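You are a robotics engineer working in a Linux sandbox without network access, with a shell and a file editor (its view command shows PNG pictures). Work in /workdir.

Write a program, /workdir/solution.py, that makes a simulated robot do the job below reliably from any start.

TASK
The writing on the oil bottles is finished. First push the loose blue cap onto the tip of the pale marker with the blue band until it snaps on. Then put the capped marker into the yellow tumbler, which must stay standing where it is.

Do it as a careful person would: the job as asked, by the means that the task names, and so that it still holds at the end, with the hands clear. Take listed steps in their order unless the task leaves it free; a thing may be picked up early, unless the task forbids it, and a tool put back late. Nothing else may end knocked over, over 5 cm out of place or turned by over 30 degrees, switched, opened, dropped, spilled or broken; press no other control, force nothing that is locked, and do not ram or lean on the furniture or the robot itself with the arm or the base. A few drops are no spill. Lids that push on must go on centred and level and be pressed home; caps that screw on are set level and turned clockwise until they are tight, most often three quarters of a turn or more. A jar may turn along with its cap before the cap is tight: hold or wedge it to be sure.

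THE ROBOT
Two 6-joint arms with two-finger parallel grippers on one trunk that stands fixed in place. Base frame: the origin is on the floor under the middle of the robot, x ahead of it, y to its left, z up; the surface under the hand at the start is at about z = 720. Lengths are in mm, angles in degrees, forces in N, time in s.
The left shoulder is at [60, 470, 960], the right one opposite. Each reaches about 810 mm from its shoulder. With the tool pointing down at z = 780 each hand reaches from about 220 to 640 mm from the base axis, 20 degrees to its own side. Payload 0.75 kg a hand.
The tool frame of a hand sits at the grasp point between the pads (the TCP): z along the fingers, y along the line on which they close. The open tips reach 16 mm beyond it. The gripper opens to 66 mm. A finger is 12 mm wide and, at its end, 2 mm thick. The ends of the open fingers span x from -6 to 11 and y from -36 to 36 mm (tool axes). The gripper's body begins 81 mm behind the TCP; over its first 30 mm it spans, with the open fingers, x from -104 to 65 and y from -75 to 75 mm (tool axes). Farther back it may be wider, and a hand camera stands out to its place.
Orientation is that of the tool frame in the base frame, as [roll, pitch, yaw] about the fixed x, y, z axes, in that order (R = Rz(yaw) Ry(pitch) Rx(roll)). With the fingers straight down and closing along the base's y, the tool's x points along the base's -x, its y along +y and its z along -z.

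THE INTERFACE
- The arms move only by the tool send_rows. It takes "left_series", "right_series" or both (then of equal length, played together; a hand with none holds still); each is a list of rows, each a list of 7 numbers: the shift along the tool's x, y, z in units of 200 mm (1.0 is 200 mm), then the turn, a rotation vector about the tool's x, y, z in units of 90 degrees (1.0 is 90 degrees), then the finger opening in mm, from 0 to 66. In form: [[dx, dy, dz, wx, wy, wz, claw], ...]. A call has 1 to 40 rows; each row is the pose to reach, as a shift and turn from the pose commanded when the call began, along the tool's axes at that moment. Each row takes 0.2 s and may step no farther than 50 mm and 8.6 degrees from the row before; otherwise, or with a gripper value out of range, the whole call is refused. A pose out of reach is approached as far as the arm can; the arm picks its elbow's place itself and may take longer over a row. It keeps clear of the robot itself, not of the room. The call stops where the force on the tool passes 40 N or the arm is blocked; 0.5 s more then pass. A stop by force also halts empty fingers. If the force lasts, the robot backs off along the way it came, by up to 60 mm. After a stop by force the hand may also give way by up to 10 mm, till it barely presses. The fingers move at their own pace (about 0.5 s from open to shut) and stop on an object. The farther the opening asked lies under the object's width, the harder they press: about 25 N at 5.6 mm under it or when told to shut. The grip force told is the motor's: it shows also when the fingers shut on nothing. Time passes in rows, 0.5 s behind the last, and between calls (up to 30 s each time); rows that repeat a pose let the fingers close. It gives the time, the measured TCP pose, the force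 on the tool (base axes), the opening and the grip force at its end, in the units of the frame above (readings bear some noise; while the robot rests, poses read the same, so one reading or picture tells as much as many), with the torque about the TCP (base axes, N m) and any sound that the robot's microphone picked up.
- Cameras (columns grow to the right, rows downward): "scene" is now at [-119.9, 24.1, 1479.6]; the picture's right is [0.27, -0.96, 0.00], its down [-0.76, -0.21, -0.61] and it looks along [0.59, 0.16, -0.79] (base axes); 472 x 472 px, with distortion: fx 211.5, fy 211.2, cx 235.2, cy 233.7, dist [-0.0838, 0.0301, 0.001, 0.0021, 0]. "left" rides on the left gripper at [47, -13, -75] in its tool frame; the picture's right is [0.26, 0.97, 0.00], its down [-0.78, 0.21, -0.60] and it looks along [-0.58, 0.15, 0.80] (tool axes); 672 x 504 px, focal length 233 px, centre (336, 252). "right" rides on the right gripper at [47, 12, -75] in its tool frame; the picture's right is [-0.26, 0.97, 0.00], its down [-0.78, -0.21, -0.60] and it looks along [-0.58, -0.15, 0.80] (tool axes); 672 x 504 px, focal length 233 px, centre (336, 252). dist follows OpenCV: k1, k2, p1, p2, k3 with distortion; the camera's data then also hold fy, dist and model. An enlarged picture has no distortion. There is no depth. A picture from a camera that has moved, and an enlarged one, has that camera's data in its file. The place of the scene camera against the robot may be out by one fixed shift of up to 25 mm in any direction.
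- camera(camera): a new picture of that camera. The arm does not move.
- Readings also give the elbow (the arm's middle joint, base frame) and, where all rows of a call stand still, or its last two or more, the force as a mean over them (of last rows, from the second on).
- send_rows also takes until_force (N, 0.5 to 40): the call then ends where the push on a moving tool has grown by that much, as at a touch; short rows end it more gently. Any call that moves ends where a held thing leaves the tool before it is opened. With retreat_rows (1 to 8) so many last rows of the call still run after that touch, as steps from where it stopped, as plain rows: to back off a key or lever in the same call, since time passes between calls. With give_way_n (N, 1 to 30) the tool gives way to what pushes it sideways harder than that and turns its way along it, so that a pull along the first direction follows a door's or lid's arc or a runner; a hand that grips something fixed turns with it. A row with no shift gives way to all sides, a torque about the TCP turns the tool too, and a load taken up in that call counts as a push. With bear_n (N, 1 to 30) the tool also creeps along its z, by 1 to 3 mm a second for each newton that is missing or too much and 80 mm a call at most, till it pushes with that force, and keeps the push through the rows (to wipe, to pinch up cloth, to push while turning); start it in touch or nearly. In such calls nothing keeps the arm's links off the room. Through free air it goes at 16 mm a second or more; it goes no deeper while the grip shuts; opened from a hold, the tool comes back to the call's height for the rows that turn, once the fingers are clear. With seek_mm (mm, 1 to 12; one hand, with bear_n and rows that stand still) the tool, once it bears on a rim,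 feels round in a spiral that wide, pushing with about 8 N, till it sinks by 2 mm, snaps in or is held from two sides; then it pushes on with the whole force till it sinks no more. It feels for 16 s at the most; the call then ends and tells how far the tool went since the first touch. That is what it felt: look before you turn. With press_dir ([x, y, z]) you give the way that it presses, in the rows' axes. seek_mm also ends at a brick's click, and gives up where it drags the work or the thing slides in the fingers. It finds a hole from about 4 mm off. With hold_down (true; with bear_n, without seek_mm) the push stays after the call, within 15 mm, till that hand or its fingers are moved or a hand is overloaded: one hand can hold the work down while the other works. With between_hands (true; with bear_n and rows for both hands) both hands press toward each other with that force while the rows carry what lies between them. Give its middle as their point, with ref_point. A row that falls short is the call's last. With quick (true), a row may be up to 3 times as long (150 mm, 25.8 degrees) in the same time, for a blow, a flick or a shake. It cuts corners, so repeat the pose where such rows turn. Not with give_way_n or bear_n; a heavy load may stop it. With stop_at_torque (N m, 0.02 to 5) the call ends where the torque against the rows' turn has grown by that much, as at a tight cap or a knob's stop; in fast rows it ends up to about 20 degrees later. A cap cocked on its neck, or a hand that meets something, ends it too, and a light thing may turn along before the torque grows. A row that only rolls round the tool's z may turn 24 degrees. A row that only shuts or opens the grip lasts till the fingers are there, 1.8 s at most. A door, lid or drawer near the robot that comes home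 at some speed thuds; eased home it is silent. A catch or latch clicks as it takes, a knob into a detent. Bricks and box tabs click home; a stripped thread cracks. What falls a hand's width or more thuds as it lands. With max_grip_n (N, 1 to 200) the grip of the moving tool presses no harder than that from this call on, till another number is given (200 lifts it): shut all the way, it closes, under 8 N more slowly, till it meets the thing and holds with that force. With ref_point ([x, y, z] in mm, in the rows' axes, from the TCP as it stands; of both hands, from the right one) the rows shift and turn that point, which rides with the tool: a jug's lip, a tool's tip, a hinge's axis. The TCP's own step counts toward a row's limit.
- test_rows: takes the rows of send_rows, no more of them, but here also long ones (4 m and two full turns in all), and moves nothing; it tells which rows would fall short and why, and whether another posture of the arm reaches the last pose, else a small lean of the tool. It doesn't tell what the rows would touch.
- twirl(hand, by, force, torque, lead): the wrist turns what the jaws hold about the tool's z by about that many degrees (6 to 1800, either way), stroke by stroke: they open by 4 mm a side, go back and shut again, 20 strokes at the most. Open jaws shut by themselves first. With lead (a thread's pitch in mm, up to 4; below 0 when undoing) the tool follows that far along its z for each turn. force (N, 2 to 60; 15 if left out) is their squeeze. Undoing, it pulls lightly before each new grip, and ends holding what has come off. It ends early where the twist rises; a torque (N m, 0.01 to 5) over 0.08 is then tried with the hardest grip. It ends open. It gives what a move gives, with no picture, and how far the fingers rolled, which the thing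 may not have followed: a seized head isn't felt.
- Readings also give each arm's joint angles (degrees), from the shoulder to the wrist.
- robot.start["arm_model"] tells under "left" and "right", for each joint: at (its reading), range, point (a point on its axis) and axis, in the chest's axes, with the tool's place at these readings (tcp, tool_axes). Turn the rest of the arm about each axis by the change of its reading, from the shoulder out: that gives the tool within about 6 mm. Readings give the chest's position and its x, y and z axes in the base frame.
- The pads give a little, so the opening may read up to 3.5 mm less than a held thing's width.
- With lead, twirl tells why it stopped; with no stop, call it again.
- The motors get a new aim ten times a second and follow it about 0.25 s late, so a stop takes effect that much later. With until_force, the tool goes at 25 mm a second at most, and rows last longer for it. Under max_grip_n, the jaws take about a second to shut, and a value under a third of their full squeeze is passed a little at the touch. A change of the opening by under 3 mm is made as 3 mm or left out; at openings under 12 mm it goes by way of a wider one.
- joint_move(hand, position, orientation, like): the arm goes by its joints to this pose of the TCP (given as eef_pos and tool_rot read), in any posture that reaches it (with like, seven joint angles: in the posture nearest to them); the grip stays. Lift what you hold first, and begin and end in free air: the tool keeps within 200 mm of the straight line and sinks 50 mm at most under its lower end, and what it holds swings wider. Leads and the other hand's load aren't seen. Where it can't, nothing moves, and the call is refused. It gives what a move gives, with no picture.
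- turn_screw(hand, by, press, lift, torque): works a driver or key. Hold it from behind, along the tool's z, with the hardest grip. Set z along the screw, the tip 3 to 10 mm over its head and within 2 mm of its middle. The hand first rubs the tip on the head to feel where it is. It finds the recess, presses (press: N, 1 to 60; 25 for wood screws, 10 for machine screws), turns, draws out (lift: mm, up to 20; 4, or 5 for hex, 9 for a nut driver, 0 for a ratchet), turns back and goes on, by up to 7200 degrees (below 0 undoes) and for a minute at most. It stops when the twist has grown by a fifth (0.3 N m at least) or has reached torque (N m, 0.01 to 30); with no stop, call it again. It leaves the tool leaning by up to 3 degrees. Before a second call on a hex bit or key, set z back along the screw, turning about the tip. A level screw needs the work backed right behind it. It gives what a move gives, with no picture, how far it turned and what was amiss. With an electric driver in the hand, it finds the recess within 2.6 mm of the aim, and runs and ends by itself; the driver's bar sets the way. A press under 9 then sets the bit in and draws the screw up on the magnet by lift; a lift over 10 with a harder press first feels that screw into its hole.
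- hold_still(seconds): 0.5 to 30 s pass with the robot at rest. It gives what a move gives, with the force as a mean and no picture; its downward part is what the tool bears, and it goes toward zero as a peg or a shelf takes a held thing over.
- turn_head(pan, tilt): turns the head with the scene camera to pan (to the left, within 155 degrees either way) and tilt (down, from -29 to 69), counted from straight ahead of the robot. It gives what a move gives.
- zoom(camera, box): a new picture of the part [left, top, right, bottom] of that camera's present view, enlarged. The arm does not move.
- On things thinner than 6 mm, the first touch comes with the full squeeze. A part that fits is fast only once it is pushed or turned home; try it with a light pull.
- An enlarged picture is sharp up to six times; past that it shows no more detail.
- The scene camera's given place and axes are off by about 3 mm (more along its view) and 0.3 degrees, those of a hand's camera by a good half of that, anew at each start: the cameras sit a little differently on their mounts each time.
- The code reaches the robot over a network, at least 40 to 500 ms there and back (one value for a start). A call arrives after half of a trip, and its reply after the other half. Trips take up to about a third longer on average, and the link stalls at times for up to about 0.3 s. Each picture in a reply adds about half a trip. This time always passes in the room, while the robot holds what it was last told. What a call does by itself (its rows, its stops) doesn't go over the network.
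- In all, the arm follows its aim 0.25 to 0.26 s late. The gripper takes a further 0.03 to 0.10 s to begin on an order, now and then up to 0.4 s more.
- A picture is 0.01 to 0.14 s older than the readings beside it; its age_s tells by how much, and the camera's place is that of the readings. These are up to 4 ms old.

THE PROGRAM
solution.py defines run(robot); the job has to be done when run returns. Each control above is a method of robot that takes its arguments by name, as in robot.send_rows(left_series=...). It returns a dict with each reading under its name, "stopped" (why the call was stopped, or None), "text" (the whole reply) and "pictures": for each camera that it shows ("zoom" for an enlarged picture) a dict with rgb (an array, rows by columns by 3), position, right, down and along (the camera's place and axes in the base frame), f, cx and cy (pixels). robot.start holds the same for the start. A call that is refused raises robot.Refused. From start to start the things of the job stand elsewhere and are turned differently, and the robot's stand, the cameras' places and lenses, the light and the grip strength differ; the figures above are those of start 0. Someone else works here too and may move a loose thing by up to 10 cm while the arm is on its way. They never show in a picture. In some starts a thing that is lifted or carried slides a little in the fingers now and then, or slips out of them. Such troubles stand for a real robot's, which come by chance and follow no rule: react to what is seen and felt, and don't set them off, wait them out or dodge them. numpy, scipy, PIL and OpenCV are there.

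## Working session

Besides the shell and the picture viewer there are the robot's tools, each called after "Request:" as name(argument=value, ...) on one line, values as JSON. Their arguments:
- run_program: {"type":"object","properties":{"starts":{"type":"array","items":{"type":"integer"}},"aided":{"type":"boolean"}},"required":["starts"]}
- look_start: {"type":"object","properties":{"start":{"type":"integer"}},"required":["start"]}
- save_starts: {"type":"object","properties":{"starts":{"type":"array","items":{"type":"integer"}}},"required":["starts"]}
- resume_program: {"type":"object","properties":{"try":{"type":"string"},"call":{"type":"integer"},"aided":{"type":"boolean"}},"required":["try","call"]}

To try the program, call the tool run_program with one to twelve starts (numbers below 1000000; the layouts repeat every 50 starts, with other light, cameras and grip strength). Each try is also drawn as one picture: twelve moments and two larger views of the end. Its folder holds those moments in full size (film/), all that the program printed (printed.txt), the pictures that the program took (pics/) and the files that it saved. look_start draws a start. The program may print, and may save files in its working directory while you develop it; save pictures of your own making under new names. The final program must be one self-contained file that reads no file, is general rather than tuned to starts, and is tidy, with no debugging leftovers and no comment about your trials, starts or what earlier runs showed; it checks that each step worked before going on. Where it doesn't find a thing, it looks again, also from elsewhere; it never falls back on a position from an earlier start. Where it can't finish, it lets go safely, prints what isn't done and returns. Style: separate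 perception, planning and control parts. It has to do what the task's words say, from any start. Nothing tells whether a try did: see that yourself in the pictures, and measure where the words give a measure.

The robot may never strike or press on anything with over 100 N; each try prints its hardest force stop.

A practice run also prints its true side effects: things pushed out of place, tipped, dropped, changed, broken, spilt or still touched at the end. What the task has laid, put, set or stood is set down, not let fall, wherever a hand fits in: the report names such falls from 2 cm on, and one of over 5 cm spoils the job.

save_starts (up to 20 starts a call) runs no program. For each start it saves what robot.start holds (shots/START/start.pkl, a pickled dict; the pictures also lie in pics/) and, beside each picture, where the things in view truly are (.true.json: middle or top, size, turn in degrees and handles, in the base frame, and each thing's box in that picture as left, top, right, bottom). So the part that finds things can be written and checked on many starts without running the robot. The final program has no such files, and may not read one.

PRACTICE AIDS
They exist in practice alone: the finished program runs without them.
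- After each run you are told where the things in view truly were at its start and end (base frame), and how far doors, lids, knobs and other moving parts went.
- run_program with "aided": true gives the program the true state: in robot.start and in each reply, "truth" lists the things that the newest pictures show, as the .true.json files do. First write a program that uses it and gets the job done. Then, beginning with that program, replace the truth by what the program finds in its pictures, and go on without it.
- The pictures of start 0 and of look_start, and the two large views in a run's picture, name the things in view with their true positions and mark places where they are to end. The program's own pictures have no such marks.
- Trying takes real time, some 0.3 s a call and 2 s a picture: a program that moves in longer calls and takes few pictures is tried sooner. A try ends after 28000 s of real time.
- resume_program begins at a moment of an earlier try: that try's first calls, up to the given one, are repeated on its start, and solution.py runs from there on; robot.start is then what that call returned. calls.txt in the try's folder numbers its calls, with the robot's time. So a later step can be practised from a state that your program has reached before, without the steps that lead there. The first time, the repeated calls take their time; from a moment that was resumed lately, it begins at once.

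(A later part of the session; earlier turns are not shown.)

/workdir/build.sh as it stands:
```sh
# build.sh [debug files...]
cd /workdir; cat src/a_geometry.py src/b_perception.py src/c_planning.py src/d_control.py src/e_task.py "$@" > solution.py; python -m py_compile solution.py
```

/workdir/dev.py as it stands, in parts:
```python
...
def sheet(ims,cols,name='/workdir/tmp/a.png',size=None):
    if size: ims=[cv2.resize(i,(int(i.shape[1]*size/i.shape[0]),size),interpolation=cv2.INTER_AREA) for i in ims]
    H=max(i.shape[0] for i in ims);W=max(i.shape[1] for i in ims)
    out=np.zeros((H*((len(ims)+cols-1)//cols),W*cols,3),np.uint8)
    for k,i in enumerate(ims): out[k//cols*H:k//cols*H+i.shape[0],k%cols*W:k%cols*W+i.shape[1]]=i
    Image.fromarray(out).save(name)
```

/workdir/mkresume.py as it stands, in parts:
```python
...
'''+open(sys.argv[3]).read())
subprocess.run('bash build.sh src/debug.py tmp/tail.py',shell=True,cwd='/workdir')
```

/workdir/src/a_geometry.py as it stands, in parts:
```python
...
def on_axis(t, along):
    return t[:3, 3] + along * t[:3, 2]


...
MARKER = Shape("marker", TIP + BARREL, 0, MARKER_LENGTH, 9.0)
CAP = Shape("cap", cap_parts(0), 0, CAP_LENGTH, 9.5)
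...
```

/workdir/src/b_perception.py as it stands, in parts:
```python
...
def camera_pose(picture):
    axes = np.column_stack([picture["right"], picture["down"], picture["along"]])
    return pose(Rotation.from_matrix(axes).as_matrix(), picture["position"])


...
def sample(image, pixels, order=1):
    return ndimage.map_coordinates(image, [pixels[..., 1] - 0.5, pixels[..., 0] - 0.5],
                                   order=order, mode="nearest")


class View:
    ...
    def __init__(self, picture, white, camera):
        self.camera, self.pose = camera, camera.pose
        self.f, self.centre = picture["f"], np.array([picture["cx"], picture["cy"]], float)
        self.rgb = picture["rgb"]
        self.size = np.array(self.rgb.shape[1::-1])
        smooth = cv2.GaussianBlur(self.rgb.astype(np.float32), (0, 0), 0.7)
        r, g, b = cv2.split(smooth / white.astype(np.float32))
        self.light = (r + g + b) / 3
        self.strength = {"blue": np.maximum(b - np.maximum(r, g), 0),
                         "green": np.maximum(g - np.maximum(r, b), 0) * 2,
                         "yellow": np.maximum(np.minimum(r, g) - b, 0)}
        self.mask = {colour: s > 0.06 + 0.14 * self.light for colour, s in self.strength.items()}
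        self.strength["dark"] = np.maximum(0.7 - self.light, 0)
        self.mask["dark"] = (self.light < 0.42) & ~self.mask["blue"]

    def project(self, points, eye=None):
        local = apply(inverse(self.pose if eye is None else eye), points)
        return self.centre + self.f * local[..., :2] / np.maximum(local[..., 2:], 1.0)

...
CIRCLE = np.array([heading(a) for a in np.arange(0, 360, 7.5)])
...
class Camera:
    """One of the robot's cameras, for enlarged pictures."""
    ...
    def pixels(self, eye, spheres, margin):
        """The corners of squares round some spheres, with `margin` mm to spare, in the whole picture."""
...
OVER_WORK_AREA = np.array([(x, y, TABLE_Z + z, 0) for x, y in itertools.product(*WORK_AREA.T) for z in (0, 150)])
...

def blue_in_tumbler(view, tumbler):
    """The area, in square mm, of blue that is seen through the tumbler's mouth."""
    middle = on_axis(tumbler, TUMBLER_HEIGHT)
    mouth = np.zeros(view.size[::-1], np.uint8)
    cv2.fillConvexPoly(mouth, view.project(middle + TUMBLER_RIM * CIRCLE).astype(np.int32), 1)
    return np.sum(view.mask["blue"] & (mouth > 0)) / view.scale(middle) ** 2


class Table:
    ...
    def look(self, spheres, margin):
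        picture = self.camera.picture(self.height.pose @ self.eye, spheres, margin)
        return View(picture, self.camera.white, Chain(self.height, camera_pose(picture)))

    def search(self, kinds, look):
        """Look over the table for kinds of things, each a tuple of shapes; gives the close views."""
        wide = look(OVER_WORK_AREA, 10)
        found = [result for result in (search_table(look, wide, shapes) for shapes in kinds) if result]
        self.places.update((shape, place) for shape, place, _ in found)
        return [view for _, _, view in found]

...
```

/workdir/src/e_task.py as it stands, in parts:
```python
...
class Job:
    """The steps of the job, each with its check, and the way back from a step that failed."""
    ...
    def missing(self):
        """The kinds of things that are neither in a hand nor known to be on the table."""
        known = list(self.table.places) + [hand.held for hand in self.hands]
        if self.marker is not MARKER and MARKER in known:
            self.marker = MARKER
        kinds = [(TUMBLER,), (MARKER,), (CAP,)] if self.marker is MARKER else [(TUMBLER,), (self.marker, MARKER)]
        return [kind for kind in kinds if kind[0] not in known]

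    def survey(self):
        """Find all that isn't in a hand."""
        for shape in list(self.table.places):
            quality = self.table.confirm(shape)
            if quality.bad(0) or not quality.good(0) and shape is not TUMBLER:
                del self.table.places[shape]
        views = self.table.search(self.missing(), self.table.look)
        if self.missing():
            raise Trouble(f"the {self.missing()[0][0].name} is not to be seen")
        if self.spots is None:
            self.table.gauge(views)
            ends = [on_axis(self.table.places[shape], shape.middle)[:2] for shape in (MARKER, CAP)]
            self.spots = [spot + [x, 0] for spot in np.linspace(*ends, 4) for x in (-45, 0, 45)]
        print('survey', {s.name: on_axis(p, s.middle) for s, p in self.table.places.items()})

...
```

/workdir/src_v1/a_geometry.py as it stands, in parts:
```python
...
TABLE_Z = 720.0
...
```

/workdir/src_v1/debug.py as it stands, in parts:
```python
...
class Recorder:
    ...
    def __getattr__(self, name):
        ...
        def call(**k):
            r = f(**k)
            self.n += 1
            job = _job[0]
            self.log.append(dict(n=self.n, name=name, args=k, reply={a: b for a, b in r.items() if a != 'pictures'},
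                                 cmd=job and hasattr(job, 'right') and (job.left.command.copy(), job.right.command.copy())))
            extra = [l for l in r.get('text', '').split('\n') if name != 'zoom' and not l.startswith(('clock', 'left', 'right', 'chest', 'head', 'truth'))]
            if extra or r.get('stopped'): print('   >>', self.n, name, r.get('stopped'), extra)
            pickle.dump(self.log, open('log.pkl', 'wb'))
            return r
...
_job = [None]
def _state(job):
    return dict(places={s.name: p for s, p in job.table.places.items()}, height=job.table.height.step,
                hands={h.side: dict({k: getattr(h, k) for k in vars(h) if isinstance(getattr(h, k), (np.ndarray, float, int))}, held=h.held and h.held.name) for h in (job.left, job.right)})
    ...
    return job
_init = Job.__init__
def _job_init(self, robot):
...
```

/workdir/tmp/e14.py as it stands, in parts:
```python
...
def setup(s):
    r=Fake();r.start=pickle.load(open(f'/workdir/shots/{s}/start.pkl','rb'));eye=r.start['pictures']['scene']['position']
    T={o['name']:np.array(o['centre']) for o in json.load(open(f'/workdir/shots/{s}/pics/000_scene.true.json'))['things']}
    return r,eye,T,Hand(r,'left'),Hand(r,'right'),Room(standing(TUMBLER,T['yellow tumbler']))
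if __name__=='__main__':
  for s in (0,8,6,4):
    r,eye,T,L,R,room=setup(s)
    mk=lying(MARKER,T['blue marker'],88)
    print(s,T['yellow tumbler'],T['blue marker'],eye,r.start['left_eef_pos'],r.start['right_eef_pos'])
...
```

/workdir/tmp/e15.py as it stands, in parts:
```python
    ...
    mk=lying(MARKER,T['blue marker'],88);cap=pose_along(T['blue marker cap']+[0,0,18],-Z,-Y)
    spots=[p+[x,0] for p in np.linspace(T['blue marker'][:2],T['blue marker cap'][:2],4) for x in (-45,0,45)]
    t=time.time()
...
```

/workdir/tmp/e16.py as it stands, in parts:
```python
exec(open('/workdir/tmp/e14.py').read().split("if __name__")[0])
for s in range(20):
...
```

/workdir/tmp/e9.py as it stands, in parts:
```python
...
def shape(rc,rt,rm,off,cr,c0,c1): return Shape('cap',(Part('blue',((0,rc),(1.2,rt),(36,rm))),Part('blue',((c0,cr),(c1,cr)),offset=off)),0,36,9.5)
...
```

View /workdir/shots/8/pics/000_scene.png

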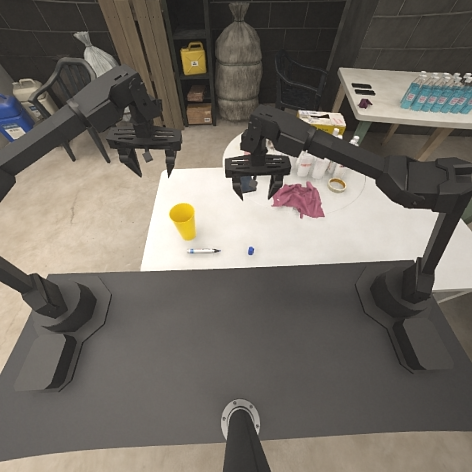

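```bash
cd /workdir && python tmp/e15.py 2>&1 | tail -22
```

```text
0 [386. 231.] cap 0.0 mk 0.2 [-54.   0.   2.] [1.  0.  0.1] stand 3 [ 340. -121.] [-0.1  0.1 -1. ] [ -59.   55.   86. -154.   39.  159.] over 1.1 [45. 26. 94.  9. 60. 76.]
     rest 3 [397.  59.] [-0.9 -0.5] 0.6 [ 0.9  0.  -0.5] [ -69.   52.   69.   32.   68. -114.] stow [-0.   -0.24  0.97] [-0.  -0.7 -0.7] [-18.   0. 110. -50.  64. -87.] 3 gap 14 1.6s
1 [451. 284.] cap 0.0 mk 0.1 [-44.  -0.   4.] [1.  0.  0.1] stand 3 [390. -71.] [-0.1  0.1 -1. ] [ -51.   52.   90. -142.   43.  153.] over 1.2 [45. 39. 71.  9. 70. 77.]
     rest 2 [353.  49.] [0. 1.] 0.0 [ 0.8  0.  -0.6] [-38.  32. 115. -75.  29. 118.] stow [0.21 0.12 0.97] [ 0.6  0.3 -0.8] [-40.   6.  99.  42.  66.  95.] 2 gap 14 1.3s
2 [322. 296.] cap 0.0 mk 0.0 [-52.  -0.  -5.] [1.  0.  0.3] stand 3 [340. -71.] [-0.1  0.1 -1. ] [ -56.   47.   97. -146.   35.  155.] over 1.9 [49. 32. 83.  9. 64. 81.]
     rest 3 [348.  49.] [0.5 0.9] 0.0 [-0.8  0.  -0.6] [-33.  43.  92. -47.  53. -62.] stow [0.24 0.   0.97] [ 0.6 -0.  -0.8] [-50. -22. 129.  38.  52. -68.] 3 gap 14 1.8s
3 [362. 287.] cap 0.0 mk 0.0 [-52.  -0.  -5.] [1.  0.  0.3] stand 3 [340. -71.] [-0.1  0.1 -1. ] [ -56.   47.   97. -146.   35.  155.] over 2.0 [49. 32. 83.  9. 64. 81.]
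     rest 3 [348.  49.] [0.5 0.9] 0.3 [ 0.8 -0.  -0.6] [-34.  43.  92. -47.  53. 118.] stow [0.24 0.   0.97] [ 0.6 -0.  -0.8] [-45. -16. 124.  37.  48. 116.] 3 gap 14 2.3s
4 [519. 144.] cap 0.0 mk 0.6 [-45.  -0.  10.] [1. 0. 0.] stand 3 [349. -61.] [-0.1  0.1 -1. ] [ -48.   56.   91. -130.   61.  149.] over 1.1 [49. 35. 78.  9. 67. 56.]
     rest 2 [357.  59.] [0. 1.] 0.0 [-0.8  0.  -0.6] [-36.  32. 116. -75.  29. -59.] stow [0.24 0.   0.97] [ 0.6 -0.  -0.8] [-43.  24.  73.  32.  57. -55.] 3 gap 14 1.0s
5 [389. 240.] cap 0.0 mk 0.2 [-54.   0.   2.] [1.  0.  0.1] stand 3 [299. -61.] [-0.1  0.1 -1. ] [ -53.   51.  100. -132.   54.  152.] over 1.5 [ 54.  29.  88.   9.  62. 100.]
     rest 2 [397.  59.] [-0.9 -0.5] 0.6 [ 0.9  0.  -0.5] [ -69.   52.   69.   32.   68. -114.] stow [-0.   -0.24  0.97] [-0.  -0.7 -0.7] [-16.   0. 109. -50.  65. -86.] 3 gap 14 1.5s
6 [499.  30.] cap 0.0 mk inf move 1.1 1.0 [-44.   0.   6.] [1.  0.  0.1] stand 3 [ 345. -121.] [-0.1  0.1 -1. ] [ -56.   55.   83. -137.   41.  147.] over 1.1 [45. 27. 93.  9. 61. 70.]
     rest 3 [357.  59.] [0.5 0.9] 0.0 [-0.8  0.  -0.6] [-32.  43.  91. -46.  55. -61.] stow [ 0.21 -0.12  0.97] [ 0.6 -0.2 -0.8] [-51.  35.  54.  23.  57. -34.] 3 gap 13 1.2s
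7 [458. 191.] cap 0.0 mk 0.6 [-45.  -0.  10.] [1. 0. 0.] stand 3 [394. -61.] [-0.1  0.1 -1. ] [ -49.   56.   91. -147.   54.  159.] over 1.1 [46. 41. 67.  8. 72. 58.]
     rest 2 [357.  59.] [-0.5  0.9] 2.0 [-0.8  0.  -0.6] [ -46.   28.  127. -121.   17.  -51.] stow [ 0.12 -0.21  0.97] [ 0.2 -0.6 -0.8] [-25.   9.  94. -35.  51.  58.] 3 gap 14 1.0s
8 [389. 177.] cap 1.0 mk 0.3 [-52.  -0.  -5.] [1.  0.  0.3] stand 3 [335. -71.] [-0.1  0.1 -1. ] [ -57.   47.   98. -147.   35.  156.] over 1.0 [44. 37. 77. 22. 76. 52.]
Traceback (most recent call last):
  File "/workdir/tmp/e15.py", line 19, in <module>
    g,c=choose_grasp(L,room,pl,grasps_to_use(CAPPED,pl));L.q=L.posture_for(backed_off(pl@g.tool));L.grip=inverse(g.tool)
                                                                                         ^^^^^^
AttributeError: 'NoneType' object has no attribute 'tool'
```

```bash
cd /workdir && cat > tmp/e17.py <<'EOF'
exec(open('/workdir/tmp/e14.py').read().split("if __name__")[0])
ims=[]
for s in range(20):
    r,eye,T,L,R,room=setup(s)
    cam=Camera(r,'scene');p=cam.whole;e=camera_pose(p)
    m=T['blue marker']
    xs=np.arange(330,-160,-2.);ys=np.arange(260,-420,-2.)
    P=np.array([[m[0]+x,m[1]+y,720,0] for x in xs for y in ys])
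    px=cam.pixels(e,P,0)[:len(P)].reshape(len(xs),len(ys),2).astype(np.float32)
    im=cv2.remap(p['rgb'],px[...,0]-.5,px[...,1]-.5,cv2.INTER_LINEAR)
    for x in (0,100,200): cv2.line(im,(0,int((330-x)/2)),(12,int((330-x)/2)),(255,0,0))
    cv2.rectangle(im,(int((260-60)/2),int((330-160)/2)),(int((260+240)/2),int((330+60)/2)),(0,160,0))
    cv2.putText(im,f'{s} {m[0]:.0f} {m[1]:.0f}',(3,240),0,.45,(255,0,0))
    ims.append(im)
sheet(ims,5)
EOF
python tmp/e17.py
```

```text
(no output)
```

View /workdir/tmp/a.png

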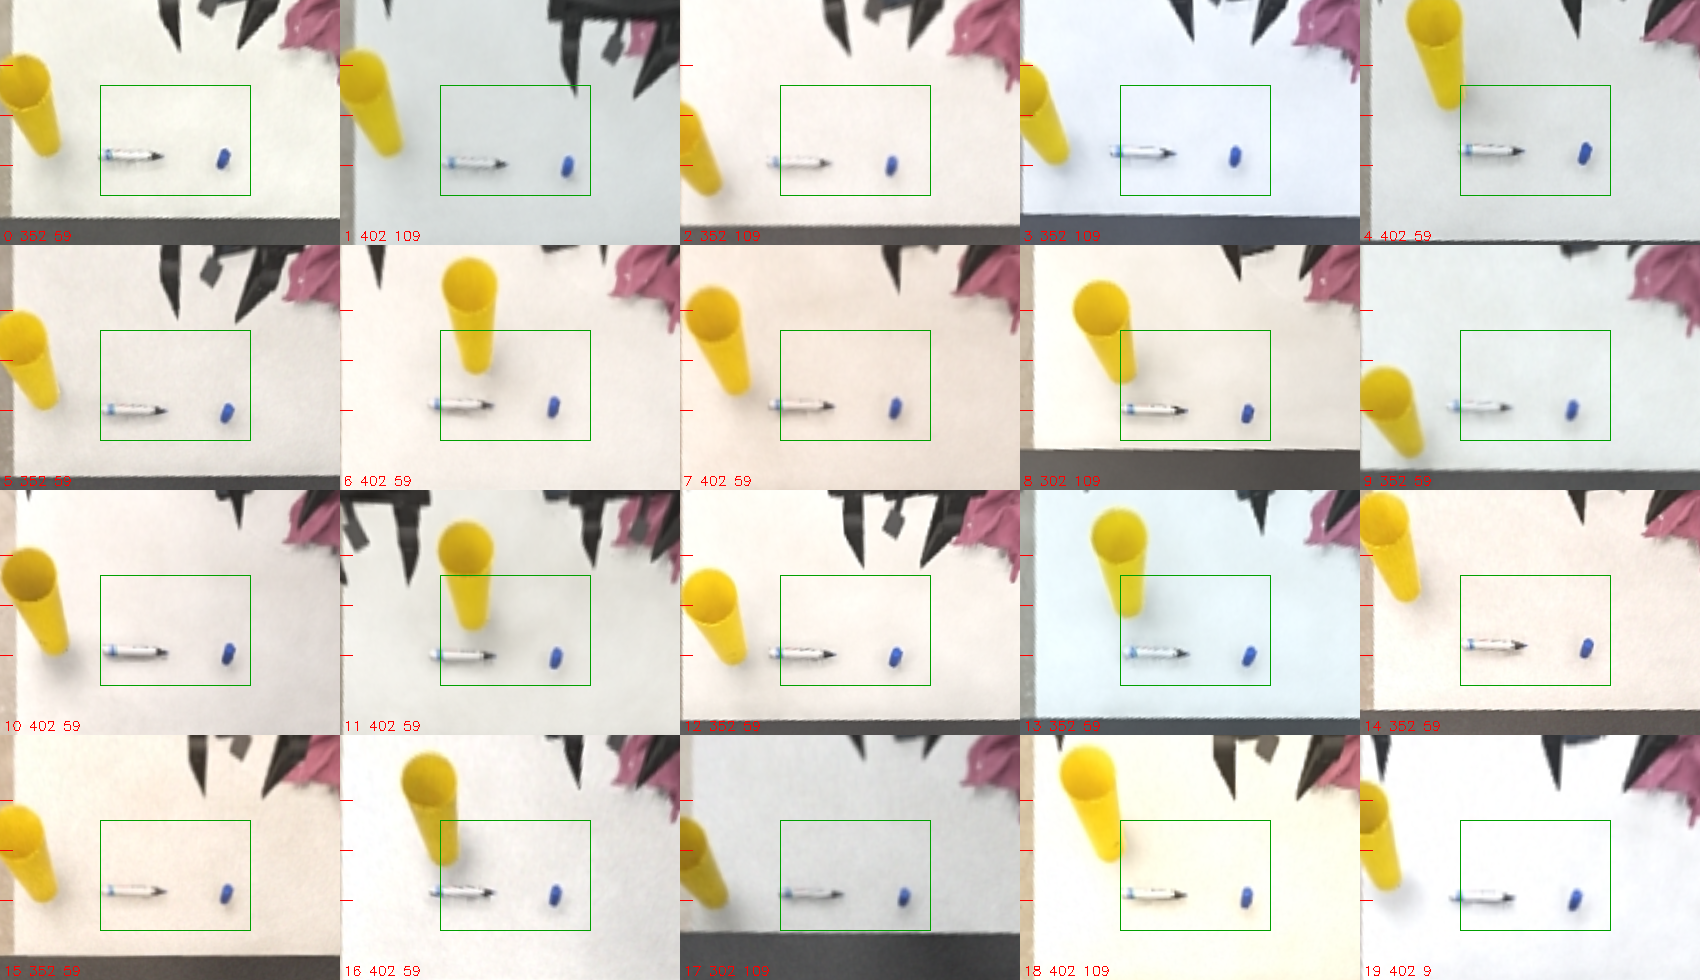

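```bash
cd /workdir && python - <<'EOF'
import re
p='src/b_perception.py';s=open(p).read()
s=s.replace('''def blue_in_tumbler(view, tumbler):''','''def bare_spots(view, ends):
    """Points on and about the line between two things on the table where a picture shows the table bare."""
    disc = np.vstack([radius * CIRCLE for radius in (15, 30, 45)])
    spots = [spot + [x, 0] for spot in np.linspace(*ends, 5) for x in (-45, 0, 45, 90, 135)]
    pixels = view.project(np.c_[spots, np.full(len(spots), TABLE_Z)][:, None] + disc)
    bare = (sample(view.light, pixels) > 0.5) & (sample(view.tint, pixels) < 0.15)
    return [spot for spot, share in zip(spots, bare.mean(axis=1)) if share > 0.75]


def blue_in_tumbler(view, tumbler):''')
s=s.replace('''        self.light = (r + g + b) / 3
''','''        self.light, self.tint = (r + g + b) / 3, np.ptp([r, g, b], axis=0)
''')
open(p,'w').write(s)
p='tmp/e15.py';s=open(p).read()
s=s.replace("np.linspace(T['blue marker'][:2],T['blue marker cap'][:2],4) for x in (-45,0,45)]","np.linspace(T['blue marker'][:2],T['blue marker cap'][:2],5) for x in (-45,0,45,90,135)]")
open(p,'w').write(s)
EOF
python tmp/e15.py 2>&1 | tail -42
```

```text
0 [386. 231.] cap 0.0 mk 0.2 [-54.   0.   2.] [1.  0.  0.1] stand 3 [298. -76.] [-0.1  0.1 -1. ] [ -54.   52.   97. -133.   53.  151.] over 1.4 [53. 27. 92.  9. 60. 99.]
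     rest 3 [397.  59.] [-0.9 -0.5] 0.6 [ 0.9  0.  -0.5] [ -69.   52.   69.   32.   68. -114.] stow [-0.   -0.24  0.97] [-0.  -0.7 -0.7] [-18.   0. 110. -50.  64. -87.] 3 gap 14 2.2s
1 [451. 284.] cap 0.0 mk 0.1 [-44.  -0.   4.] [1.  0.  0.1] stand 3 [390. -71.] [-0.1  0.1 -1. ] [ -51.   52.   90. -142.   43.  153.] over 1.2 [45. 39. 71.  9. 70. 77.]
     rest 2 [354.  64.] [0. 1.] 0.2 [ 0.8  0.  -0.6] [-36.  32. 117. -75.  29. 121.] stow [0.21 0.12 0.97] [ 0.6  0.3 -0.8] [-40.   6.  99.  42.  66.  95.] 2 gap 14 2.0s
2 [322. 296.] cap 0.0 mk 0.0 [-52.  -0.  -5.] [1.  0.  0.3] stand 3 [340. -71.] [-0.1  0.1 -1. ] [ -56.   47.   97. -146.   35.  155.] over 1.9 [49. 32. 83.  9. 64. 81.]
     rest 3 [349.  64.] [0.5 0.9] 0.1 [ 0.8 -0.  -0.6] [-32.  42.  94. -47.  53. 120.] stow [0.24 0.   0.97] [ 0.6 -0.  -0.8] [-50. -23. 129.  39.  52. 111.] 3 gap 14 2.2s
3 [362. 287.] cap 0.0 mk 0.0 [-52.  -0.  -5.] [1.  0.  0.3] stand 3 [340. -71.] [-0.1  0.1 -1. ] [ -56.   47.   97. -146.   35.  155.] over 2.0 [49. 32. 83.  9. 64. 81.]
     rest 2 [442. 109.] [0.5 0.9] 0.1 [ 0.8 -0.  -0.6] [-22.  51.  74. -39.  66. 118.] stow [0.24 0.   0.97] [ 0.6 -0.  -0.8] [-45. -16. 124.  37.  48. 116.] 3 gap 14 2.4s
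4 [519. 144.] cap 0.0 mk 0.6 [-45.  -0.  10.] [1. 0. 0.] stand 3 [351. -31.] [-0.1  0.1 -1. ] [ -45.   54.   96. -128.   65.  151.] over 1.2 [51. 40. 70.  8. 70. 59.]
     rest 2 [357.  59.] [0. 1.] 0.0 [-0.8  0.  -0.6] [-36.  32. 116. -75.  29. -59.] stow [0.24 0.   0.97] [ 0.6 -0.  -0.8] [-43.  24.  73.  32.  57. -55.] 3 gap 14 1.5s
5 [389. 240.] cap 0.0 mk 0.2 [-54.   0.   2.] [1.  0.  0.1] stand 3 [388. -76.] [-0.1  0.1 -1. ] [ -51.   54.   89. -143.   43.  154.] over 1.1 [45. 38. 73.  9. 70. 57.]
     rest 2 [397.  59.] [-0.9 -0.5] 0.6 [ 0.9  0.  -0.5] [ -69.   52.   69.   32.   68. -114.] stow [-0.   -0.24  0.97] [-0.  -0.7 -0.7] [-16.   0. 109. -50.  65. -86.] 3 gap 14 1.9s
6 [499.  30.] cap 0.0 mk inf move 1.1 1.0 [-44.   0.   6.] [1.  0.  0.1] stand 3 [ 345. -121.] [-0.1  0.1 -1. ] [ -56.   55.   83. -137.   41.  147.] over 1.1 [45. 27. 93.  9. 61. 70.]
     rest 3 [357.  59.] [0.5 0.9] 0.0 [-0.8  0.  -0.6] [-32.  43.  91. -46.  55. -61.] stow [ 0.21 -0.12  0.97] [ 0.6 -0.2 -0.8] [-51.  35.  54.  23.  57. -34.] 3 gap 13 1.6s
7 [458. 191.] cap 0.0 mk 0.6 [-45.  -0.  10.] [1. 0. 0.] stand 3 [393. -76.] [-0.1  0.1 -1. ] [ -51.   57.   88. -148.   52.  158.] over 1.0 [44. 38. 72.  9. 70. 57.]
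     rest 3 [399.  14.] [-1.  0.] 0.4 [ 0.9  0.  -0.5] [-70.  45.  84.  40.  47. -97.] stow [-0.   -0.24  0.97] [-0.  -0.7 -0.7] [-20.  15.  90. -48.  65. -93.] 3 gap 14 1.5s
8 [389. 177.] cap 1.0 mk 0.3 [-52.  -0.  -5.] [1.  0.  0.3] stand 3 [335. -71.] [-0.1  0.1 -1. ] [ -57.   47.   98. -147.   35.  156.] over 1.0 [44. 37. 77. 22. 76. 52.]
     rest 2 [386.  19.] [-0.9 -0.5] 1.5 [ 0.9  0.  -0.5] [ -72.   60.   53.   30.   76. -112.] stow [-0.   -0.24  0.97] [-0.  -0.7 -0.7] [-26.   4. 104. -49.  59. -94.] 3 gap 14 2.0s
9 [286. 202.] cap 0.0 mk 0.2 [-54.   0.   2.] [1.  0.  0.1] stand 3 [391. -31.] [-0.   0.1 -1. ] [-39.  59.  76. -96.  62. 131.] over 1.6 [50. 38. 72.  6. 64. 92.]
     rest 2 [397.  59.] [0.5 0.9] 0.0 [ 0.8 -0.  -0.6] [-30.  48.  81. -43.  60. 116.] stow [0.24 0.   0.97] [ 0.6 -0.  -0.8] [-68. -11. 118.  42.  62.  95.] 2 gap 14 1.7s
10 [432. 225.] cap 0.0 mk 0.6 [-45.  -0.  10.] [1. 0. 0.] stand 3 [393. -76.] [-0.1  0.1 -1. ] [ -51.   57.   88. -148.   52.  158.] over 1.0 [44. 38. 72.  9. 70. 57.]
     rest 2 [402.  59.] [-1.  0.] 0.4 [ 0.9  0.  -0.5] [ -67.   39.   97.   45.   41. -101.] stow [-0.   -0.24  0.97] [-0.  -0.7 -0.7] [-17.   8.  99. -49.  66. -89.] 3 gap 14 1.4s
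11 [487.  42.] cap 0.0 mk inf move 1.4 1.4 [-45.  -0.  11.] [1. 0. 0.] stand 3 [ 345. -121.] [-0.1  0.1 -1. ] [ -56.   59.   83. -144.   50.  154.] over 1.2 [45. 27. 93.  9. 61. 70.]
     rest 3 [357.  59.] [0.5 0.9] 0.9 [-0.8  0.  -0.6] [-32.  40.  99. -53.  47. -49.] stow [ 0.21 -0.12  0.97] [ 0.6 -0.3 -0.8] [-48.  28.  65.  15.  49. -24.] 3 gap 15 1.6s
12 [366. 201.] cap 0.0 mk 0.2 [-54.   0.   2.] [1.  0.  0.1] stand 3 [ 340. -121.] [-0.1  0.1 -1. ] [ -59.   55.   86. -154.   39.  159.] over 1.2 [45. 26. 94.  9. 60. 76.]
     rest 2 [397.  59.] [-1.  0.] 0.5 [ 0.9  0.  -0.5] [ -68.   39.   97.   45.   41. -102.] stow [-0.   -0.24  0.97] [-0.  -0.7 -0.7] [-24.  -1. 111. -50.  59. -91.] 3 gap 14 1.7s
13 [457. 116.] cap 0.0 mk 0.3 [-44.  -0.   4.] [1.  0.  0.1] stand 3 [ 340. -121.] [-0.1  0.1 -1. ] [ -59.   54.   87. -153.   38.  158.] over 1.1 [45. 26. 94.  9. 60. 76.]
     rest 3 [307.  59.] [0. 1.] 0.1 [-0.8  0.  -0.6] [-41.  29. 125. -89.  26. -49.] stow [0.24 0.   0.97] [ 0.6 -0.  -0.8] [-51.  20.  79.  36.  59. -64.] 3 gap 14 2.0s
14 [473. 236.] cap 0.0 mk 0.2 [-54.   0.   2.] [1.  0.  0.1] stand 3 [388. -76.] [-0.1  0.1 -1. ] [ -51.   54.   89. -143.   43.  154.] over 1.1 [45. 38. 73.  9. 70. 57.]
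     rest 3 [307.  59.] [0. 1.] 0.1 [-0.8  0.  -0.6] [-41.  29. 125. -89.  26. -49.] stow [0.24 0.   0.97] [ 0.6 -0.  -0.8] [-38.   6.  99.  33.  47. -55.] 3 gap 14 2.2s
15 [365. 243.] cap 0.0 mk 0.2 [-54.   0.   2.] [1.  0.  0.1] stand 3 [343. -76.] [-0.1  0.1 -1. ] [ -56.   51.   97. -152.   45.  161.] over 1.1 [49. 32. 83.  9. 64. 60.]
     rest 3 [397.  59.] [-0.9 -0.5] 0.6 [ 0.9  0.  -0.5] [ -69.   52.   69.   32.   68. -114.] stow [-0.   -0.24  0.97] [-0.  -0.7 -0.7] [-17.  -4. 115. -50.  64. -86.] 3 gap 14 2.0s
16 [489.  99.] cap 0.0 mk 3.4 [-43.  -0.  -0.] [1.  0.  0.3] stand 3 [ 435. -121.] [ 0.  0. -1.] [ -54.   57.   77. -154.   30.  161.] over 4.5 [ 43.  37.  73.   0.  70. 158.]
     rest 2 [357.  59.] [0. 1.] 0.0 [-0.8  0.  -0.6] [-36.  32. 116. -75.  29. -59.] stow [0.24 0.   0.97] [ 0.6 -0.1 -0.8] [-48.  23.  74.  30.  53. -52.] 3 gap 13 1.6s
17 [306. 307.] cap 1.0 mk 0.3 [-52.  -0.  -5.] [1.  0.  0.3] stand 3 [335. -71.] [-0.1  0.1 -1. ] [ -51.   50.   91. -117.   44.  137.] over 1.1 [44. 35. 81. 24. 71. 65.]
     rest 3 [344.  64.] [0.5 0.9] 0.0 [-0.8  0.  -0.6] [-32.  42.  95. -47.  53. -59.] stow [0.24 0.   0.97] [ 0.6 -0.  -0.8] [-51. -26. 132.  38.  54. -69.] 2 gap 14 2.1s
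18 [502. 200.] cap 0.0 mk 0.1 [-44.  -0.   4.] [1.  0.  0.1] stand 3 [390. -71.] [-0.1  0.1 -1. ] [ -51.   52.   90. -142.   43.  153.] over 1.3 [45. 39. 71.  9. 70. 77.]
     rest 2 [354.  64.] [0. 1.] 0.8 [-0.8  0.  -0.6] [-36.  32. 117. -76.  29. -58.] stow [0.24 0.   0.97] [ 0.6 -0.  -0.8] [-39.  14.  88.  32.  50. -54.] 3 gap 14 1.7s
19 [451. 202.] cap 0.0 mk 2.2 [-55.  -0.  11.] [ 1.  0. -0.] stand 3 [354. -36.] [-0.1  0.1 -1. ] [ -48.   54.  100. -141.   63.  159.] over 1.1 [51. 39. 70.  8. 70. 58.]
     rest 3 [402.   9.] [-1.  0.] 0.4 [ 0.9  0.  -0.5] [-70.  46.  83.  39.  48. -96.] stow [-0.   -0.24  0.97] [ 0.1 -0.7 -0.7] [-20.   9.  98. -48.  57. -95.] 3 gap 12 1.4s
```

```bash
cd /workdir && python - <<'EOF'
p='src/e_task.py';s=open(p).read()
s=s.replace('''        views = self.table.search(self.missing(), self.table.look)
''','''        wide = self.table.look(OVER_WORK_AREA, 10)
        views = self.table.search(self.missing(), self.table.look, wide)
''')
s=s.replace('''            ends = [on_axis(self.table.places[shape], shape.middle)[:2] for shape in (MARKER, CAP)]
            self.spots = [spot + [x, 0] for spot in np.linspace(*ends, 4) for x in (-45, 0, 45)]
''','''            self.spots = bare_spots(wide, [on_axis(self.table.places[s], s.middle)[:2] for s in (MARKER, CAP)])
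            print('spots', len(self.spots))
''')
open(p,'w').write(s)
p='src/b_perception.py';s=open(p).read()
s=s.replace('''    def search(self, kinds, look):
        """Look over the table for kinds of things, each a tuple of shapes; gives the close views."""
        wide = look(OVER_WORK_AREA, 10)
''','''    def search(self, kinds, look, wide):
        """Look over a wide view for kinds of things, each a tuple of shapes; gives the close views."""
''')
open(p,'w').write(s)
p='src/debug.py';s=open(p).read()
s=s.replace("cmd=job and hasattr(job, 'right') and (job.left.command.copy(), job.right.command.copy())))","cmd=job and hasattr(job, 'right') and [None if h.command is None else h.command.copy() for h in job.hands]))")
i=s.index("def _state(job):");j=s.index("_init = Job.__init__")
s=s[:i]+s[j:]
open(p,'w').write(s)
EOF
bash build.sh src/debug.py
```

```text
(no output)
```

Request:
run_program(starts=[7,10,12])

```text
start 7: the program ran to its end; ended at 164 s after 114 calls; force stops 0; side effects: none; picture: runs/013_start7/film.png
truly, at the start (base frame, mm): blue marker middle [402.0, 59.0, 729.0], turned -2.0 degrees; yellow tumbler middle [458.0, 191.0, 791.0], turned 92.0 degrees; blue marker cap middle [390.0, -121.0, 738.0], turned -90.0 degrees
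truly, at the end (base frame, mm): blue marker middle [463.0, 179.0, 798.0], turned 141.0 degrees; yellow tumbler middle [458.0, 191.0, 791.0], turned 92.0 degrees; blue marker cap middle [450.0, 193.0, 744.0], turned -128.0 degrees
 -0.2 -0.  -0.1 -0.1 -0. ] offsets [ 0.5 -0.   0.1 -0.3  0.1 -2.4  0.6  9.4  1.9]
  rear [345.3 -62.8 721. ] [ -0.    8.1 -56.7]
   F 6 [ 0.2 -0.   0.1  0.1 -0.   0.1] [3.5, 2.2, 5.0] [0.1, 0.3, -1.5]
   F 9 [ 0.3 -0.2  0.3  0.1 -0.   0.1] [0.3, -1.8, 7.1] [0.6, 0.4, -1.7]
   F 12 [ 0.5 -1.1  1.2  0.2  0.  -0. ] [0.2, 0.1, 8.2] [0.8, 0.7, -1.9]
   F 15 [ 0.5 -0.9  1.6  0.1  0.2  0.1] [2.8, 1.1, 14.4] [0.7, 0.6, -0.8]
   F 18 [ 0.5 -1.1  1.7  0.1  0.  -0.1] [3.0, 0.9, 16.9] [-0.9, 0.7, -1.1]
   >> 70 send_rows None ['heard: snap']
   F 21 [ 0.8 -1.6  2.7  0.2  0.1 -0.1] [8.3, 8.4, 23.0] [0.1, -0.5, -0.8]
  fit 18 find_grip ['capped marker'] agree [[154]] differ [[7]]
  grip left [-0.3 -1.8  2.  -3.4  1.  -0.5] [-46.4  -3.7  11.1] [57.3  0.   2. ] 16.3
  fit 19 watch ['capped marker'] agree [[57], [157]] differ [[15], [7]]
   left grip step [-0.   0.   0.  -0.1  0.1 -0.4] offsets [ 0.6  0.1  0.2 -0.9  0.6 -2.4 -0.6  8.9  2.1]
  rear [317.1  31.3 753.6] [-57.3  -0.8  -2.2]
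fetch capped marker cost 0.5
  fit 20 confirm ['tumbler'] agree [[191]] differ [[9]]
  fit 21 confirm ['capped marker'] agree [[88]] differ [[15]]
  fit 22 sight ['capped marker', 'tumbler'] agree [[163, 24], [42, 58]] differ [[11, 1], [8, 5]]
  offsets left [ 0.6 -0.1  0.  -0.9 -0.4 -2.3 -3.3 12.7 -0.1] sd [0.7 0.6 0.8 0.5 0.5 0.9 5.9 4.6 3.6]
  fit 23 sight ['capped marker'] agree [[177]] differ [[6]]
  offsets left [ 0.6 -0.1  0.  -1.1 -0.7 -2.2 -2.1 12.6  0.4] sd [0.7 0.6 0.8 0.7 0.7 1.3 5.7 4.8 3.6]
  at [ 0.7 -1.5 -0.4  0.3  0.1 -0.3] 40.5
  fit 24 find_grip ['capped marker'] agree [[144]] differ [[9]]
  grip left [-2.2 -0.4 -3.4 -0.9 -0.5 -1.3] [-102.6   -1.9   69. ] [ 50.   -0.8 -28. ] 16.3
  fit 25 confirm ['tumbler'] agree [[166]] differ [[6]]
stow [  6.9 -12.   55.6] [ 14.7 -39.2 -39.1] gap 13.782259668298277
  fit 26 find_grip ['capped marker'] agree [[127]] differ [[24]]
  grip left [ 0.   0.8 -0.   0.4 -0.1  0. ] [-102.3   -2.2   69.7] [ 49.8  -0.7 -28.3] 16.3
  fit 27 watch ['capped marker', 'tumbler'] agree [[97, 180], [115, 75]] differ [[6, 7], [30, 0]]
   left grip step [-0.  -0.1  0.  -0.1  0.  -2.1] offsets [ 0.6 -0.1  0.1 -1.1 -0.3 -1.3 -2.5 12.4 -0.5]
  rear [ 460.1  184.3 1025.6] [  6.6 -12.3  55.6]
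  fit 28 watch ['capped marker', 'tumbler'] agree [[38, 174], [74, 40]] differ [[46, 9], [27, 0]]
   left grip step [-0.1  0.3 -0.1  0.   0.1 -0.2] offsets [ 0.5 -0.1 -0.1 -1.1 -0.1 -1.2 -1.6 12.9 -1.4]
  rear [465.8 184.1 930. ] [  6.6 -11.8  55.7]
blue 58.81108515240403

start 10: the program ran to its end; ended at 203 s after 113 calls; force stops 0; side effects: none; picture: runs/013_start10/film.png
truly, at the start (base frame, mm): blue marker middle [402.0, 59.0, 729.0], turned -2.0 degrees; yellow tumbler middle [432.0, 225.0, 791.0], turned -98.0 degrees; blue marker cap middle [390.0, -121.0, 738.0], turned -90.0 degrees
truly, at the end (base frame, mm): blue marker middle [432.0, 213.0, 798.0], turned 129.0 degrees; yellow tumbler middle [432.0, 225.0, 791.0], turned -98.0 degrees; blue marker cap middle [431.0, 233.0, 744.0], turned -146.0 degrees
truly, parts that move: near sanitiser bottle press disc turns from 0 (shut) to 22 (open) degrees: 14 at the start, 14 to 14 on the way, 14 at the end
  F 6 [ 0.3  0.   0.1  0.  -0.   0. ] [5.4, 5.7, 4.5] [0.5, -0.5, -0.7]
   F 9 [ 0.7 -0.3  1.1  0.  -0.   0. ] [-0.8, -1.6, 3.7] [0.4, 0.3, -1.3]
   F 12 [ 1.3 -1.2  1.7  0.2  0.  -0.3] [-3.8, -4.4, 5.8] [0.1, 0.9, -2.6]
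   F 15 [ 1.4 -3.3  3.9  0.5  0.1 -0.3] [5.2, 7.7, 13.1] [-0.2, 0.8, -2.3]
   F 18 [ 1.5 -3.5  4.6  0.5  0.1 -0.2] [5.3, 3.8, 14.2] [-0.5, 0.2, -0.8]
   F 21 [ 2.  -3.8  4.9  0.5  0.2 -0.1] [5.7, 4.0, 17.1] [-0.7, -0.1, -1.8]
   >> 72 send_rows None ['heard: snap']
   F 24 [ 2.9 -4.3  5.4  0.6  0.3 -0.1] [-3.9, -5.5, 17.2] [-0.1, -0.7, -0.5]
  fit 18 find_grip ['capped marker'] agree [[135]] differ [[16]]
  grip left [ 0.4  0.9  0.2  0.7 -0.2 -5.9] [-43.3   0.5   8. ] [57.3  0.3  0.9] 16.2
  fit 19 watch ['capped marker'] agree [[65], [139]] differ [[21], [15]]
   left grip step [ 0.   0.1 -0.1  0.3 -0.2 -1.3] offsets [ -1.1   0.1  -0.    3.9  -0.   -3.5  -2.2 -16.5   0.8]
  rear [333.8  49.1 761.4] [-57.3   0.    1.7]
fetch capped marker cost 0.4
  fit 20 confirm ['tumbler'] agree [[182]] differ [[18]]
  fit 21 confirm ['capped marker'] agree [[88]] differ [[22]]
  fit 22 sight ['capped marker', 'tumbler'] agree [[159, 15], [11, 103]] differ [[19, 2], [7, 5]]
  offsets left [ -1.1   0.1   0.    4.4  -0.7  -3.7  -2.7 -15.9  -1.1] sd [0.7 0.6 0.8 0.4 0.6 0.9 5.4 4.9 3.5]
  fit 23 sight ['capped marker'] agree [[169]] differ [[14]]
  offsets left [ -1.    0.    0.1   4.   -0.7  -3.7  -1.1 -15.6  -0.6] sd [0.7 0.6 0.8 0.7 0.8 1.3 5.3 5.1 3.5]
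  at [-0.8  0.4 -0.6  0.1 -0.2  0.3] 40.1
  fit 24 find_grip ['capped marker'] agree [[128]] differ [[21]]
  grip left [ 1.2 -1.2 -0.2 -0.5 -0.2 -1.3] [-96.9   1.6  69.2] [ 49.6  -0.4 -28.6] 16.1
  fit 25 confirm ['tumbler'] agree [[100]] differ [[8]]
stow [ -0.  -13.9  55.6] [  1.7 -41.2 -39.8] gap 14.062015351695603
  fit 26 find_grip ['capped marker'] agree [[98]] differ [[29]]
  grip left [-0.1  0.9  0.2  0.5 -0.   0.3] [-96.4   1.2  69.7] [ 49.4  -0.2 -29. ] 16.1
  fit 27 watch ['capped marker', 'tumbler'] agree [[73, 171], [105, 86]] differ [[25, 17], [38, 0]]
   left grip step [-0.1 -0.2  0.2 -0.1  0.   1.3] offsets [ -0.9  -0.1   0.2   4.4  -0.   -2.8  -2.9 -17.3  -1.2]
  rear [ 429.7  191.9 1026.2] [ -0.8 -14.5  55.4]
  fit 28 watch ['capped marker', 'tumbler'] agree [[38, 169], [68, 38]] differ [[43, 15], [17, 0]]
   left grip step [-0.1 -0.   0.1 -0.1  0.1 -0.1] offsets [ -1.    0.    0.1   4.5  -0.   -2.6  -2.8 -16.8  -1.7]
  rear [436.9 189.6 927.1] [ -0.3 -14.1  55.5]
blue 70.6786680251051

start 12: the program ran to its end; ended at 214 s after 120 calls; force stops 0; side effects: none; picture: runs/013_start12/film.png
truly, at the start (base frame, mm): blue marker middle [352.0, 59.0, 729.0], turned -2.0 degrees; yellow tumbler middle [366.0, 201.0, 791.0], turned -65.0 degrees; blue marker cap middle [340.0, -121.0, 738.0], turned -90.0 degrees
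truly, at the end (base frame, mm): blue marker middle [364.0, 187.0, 798.0], turned 105.0 degrees; yellow tumbler middle [366.0, 201.0, 791.0], turned -65.0 degrees; blue marker cap middle [363.0, 205.0, 744.0], turned -146.0 degrees; maroon rag middle [617.0, -370.0, 731.0], its own corners [[577.0, -232.0, 721.0], [501.0, -457.0, 727.0], [676.0, -468.0, 724.0], [711.0, -320.0, 725.0]], 63% lying open
truly, parts that move: near sanitiser bottle press disc turns from 0 (shut) to 22 (open) degrees: 14 at the start, 14 to 14 on the way, 14 at the end
132], [121]] differ [[10], [38], [30]]
   left grip step [ 2.  -0.5 -0.1 -0.1 -1.5 -0.1] offsets [ 0.3  0.1  0.3 -0.1 -0.3  3.  -5.4 11.9  1.9]
  rear [ 332.7 -105.6  721.6] [ -6.5   6.2 -56.6]
   F 6 [ 0.1  0.2  0.1 -0.1 -0.   0.1] [4.5, 1.4, 5.7] [-0.1, -0.1, -0.5]
   F 9 [ 0.1  0.   0.2 -0.1 -0.   0.1] [10.1, 7.9, 12.2] [0.3, 0.2, -1.5]
   F 12 [ 0.1 -0.1  0.2 -0.1  0.  -0.1] [5.0, 2.3, 13.8] [0.3, 0.0, -1.6]
   F 15 [-0.1 -1.5  0.5  0.3 -0.  -0.1] [-1.1, -4.6, 13.3] [-0.3, 0.7, -0.8]
   >> 75 send_rows None ['heard: snap']
   F 18 [-0.1 -2.2  1.2  0.4  0.1  0. ] [-2.7, -6.9, 16.3] [-1.0, -0.4, -1.1]
  fit 18 find_grip ['capped marker'] agree [[157]] differ [[11]]
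  grip left [ 0.   0.3  0.3 -0.   0.5  2.1] [-43.4  -1.1   4. ] [56.8  0.1  7.3] 16.5
  fit 19 watch ['capped marker'] agree [[84], [159]] differ [[18], [11]]
   left grip step [ 0.  -0.  -0.   0.  -0.1  0.7] offsets [ 0.2  0.1  0.2 -0.3 -0.6  2.8 -4.1 12.1  1.8]
  rear [323.9  72.3 760.1] [-57.3   0.   -0.4]
fetch capped marker cost 0.8
  fit 20 confirm ['tumbler'] agree [[184]] differ [[16]]
  fit 21 confirm ['capped marker'] agree [[90]] differ [[19]]
  fit 22 sight ['capped marker', 'tumbler'] agree [[140, 34], [79, 105]] differ [[34, 8], [18, 17]]
  offsets left [ 0.3  0.   0.2 -0.5 -0.8  2.8 -4.9 13.   1.3] sd [0.7 0.6 0.7 0.4 0.5 0.9 5.1 4.7 3.3]
  fit 23 sight ['capped marker'] agree [[172]] differ [[9]]
  offsets left [ 0.3 -0.   0.2 -0.6 -0.9  2.8 -4.8 12.9  1.4] sd [0.7 0.6 0.7 0.6 0.7 1.3 5.2 4.9 3.4]
  at [-1.  -0.2 -1.6  0.  -0.1 -0.1] 40.5
  fit 24 find_grip ['capped marker'] agree [[131]] differ [[12]]
  grip left [-0.2 -0.3 -1.8 -0.4 -0.3  0.3] [-98.1   0.1  70.9] [ 49.5  -0.5 -28.8] 16.3
  fit 25 confirm ['tumbler'] agree [[88]] differ [[10]]
stow [ -0.  -13.9  55.6] [ -4.9 -40.8 -39.9] gap 14.872211192982
  fit 26 find_grip ['capped marker'] agree [[109]] differ [[28]]
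  grip left [ 0.7  0.5 -0.1  0.2 -0.3 -0.1] [-97.8   0.2  71.7] [ 49.3  -0.6 -29.2] 16.3
  fit 27 watch ['capped marker', 'tumbler'] agree [[73, 178], [105, 78]] differ [[23, 9], [26, 0]]
   left grip step [-0.2 -0.2  0.3 -0.1  0.  -1.2] offsets [ 0.3 -0.1 -0.  -0.3 -0.6  3.6 -5.9 14.1  1.8]
  rear [ 356.8  195.2 1031. ] [ -1.  -13.9  55.6]
  fit 28 watch ['capped marker', 'tumbler'] agree [[36, 152], [43, 39]] differ [[48, 18], [25, 0]]
   left grip step [-0.2  0.2 -0.1  0.   0.2 -0.5] offsets [ 0.3  0.  -0.1 -0.1 -0.6  3.8 -5.3 14.5  1.1]
  rear [355.9 192.1 928. ] [ -0.6 -14.1  55.5]
blue 54.87779092691163
```

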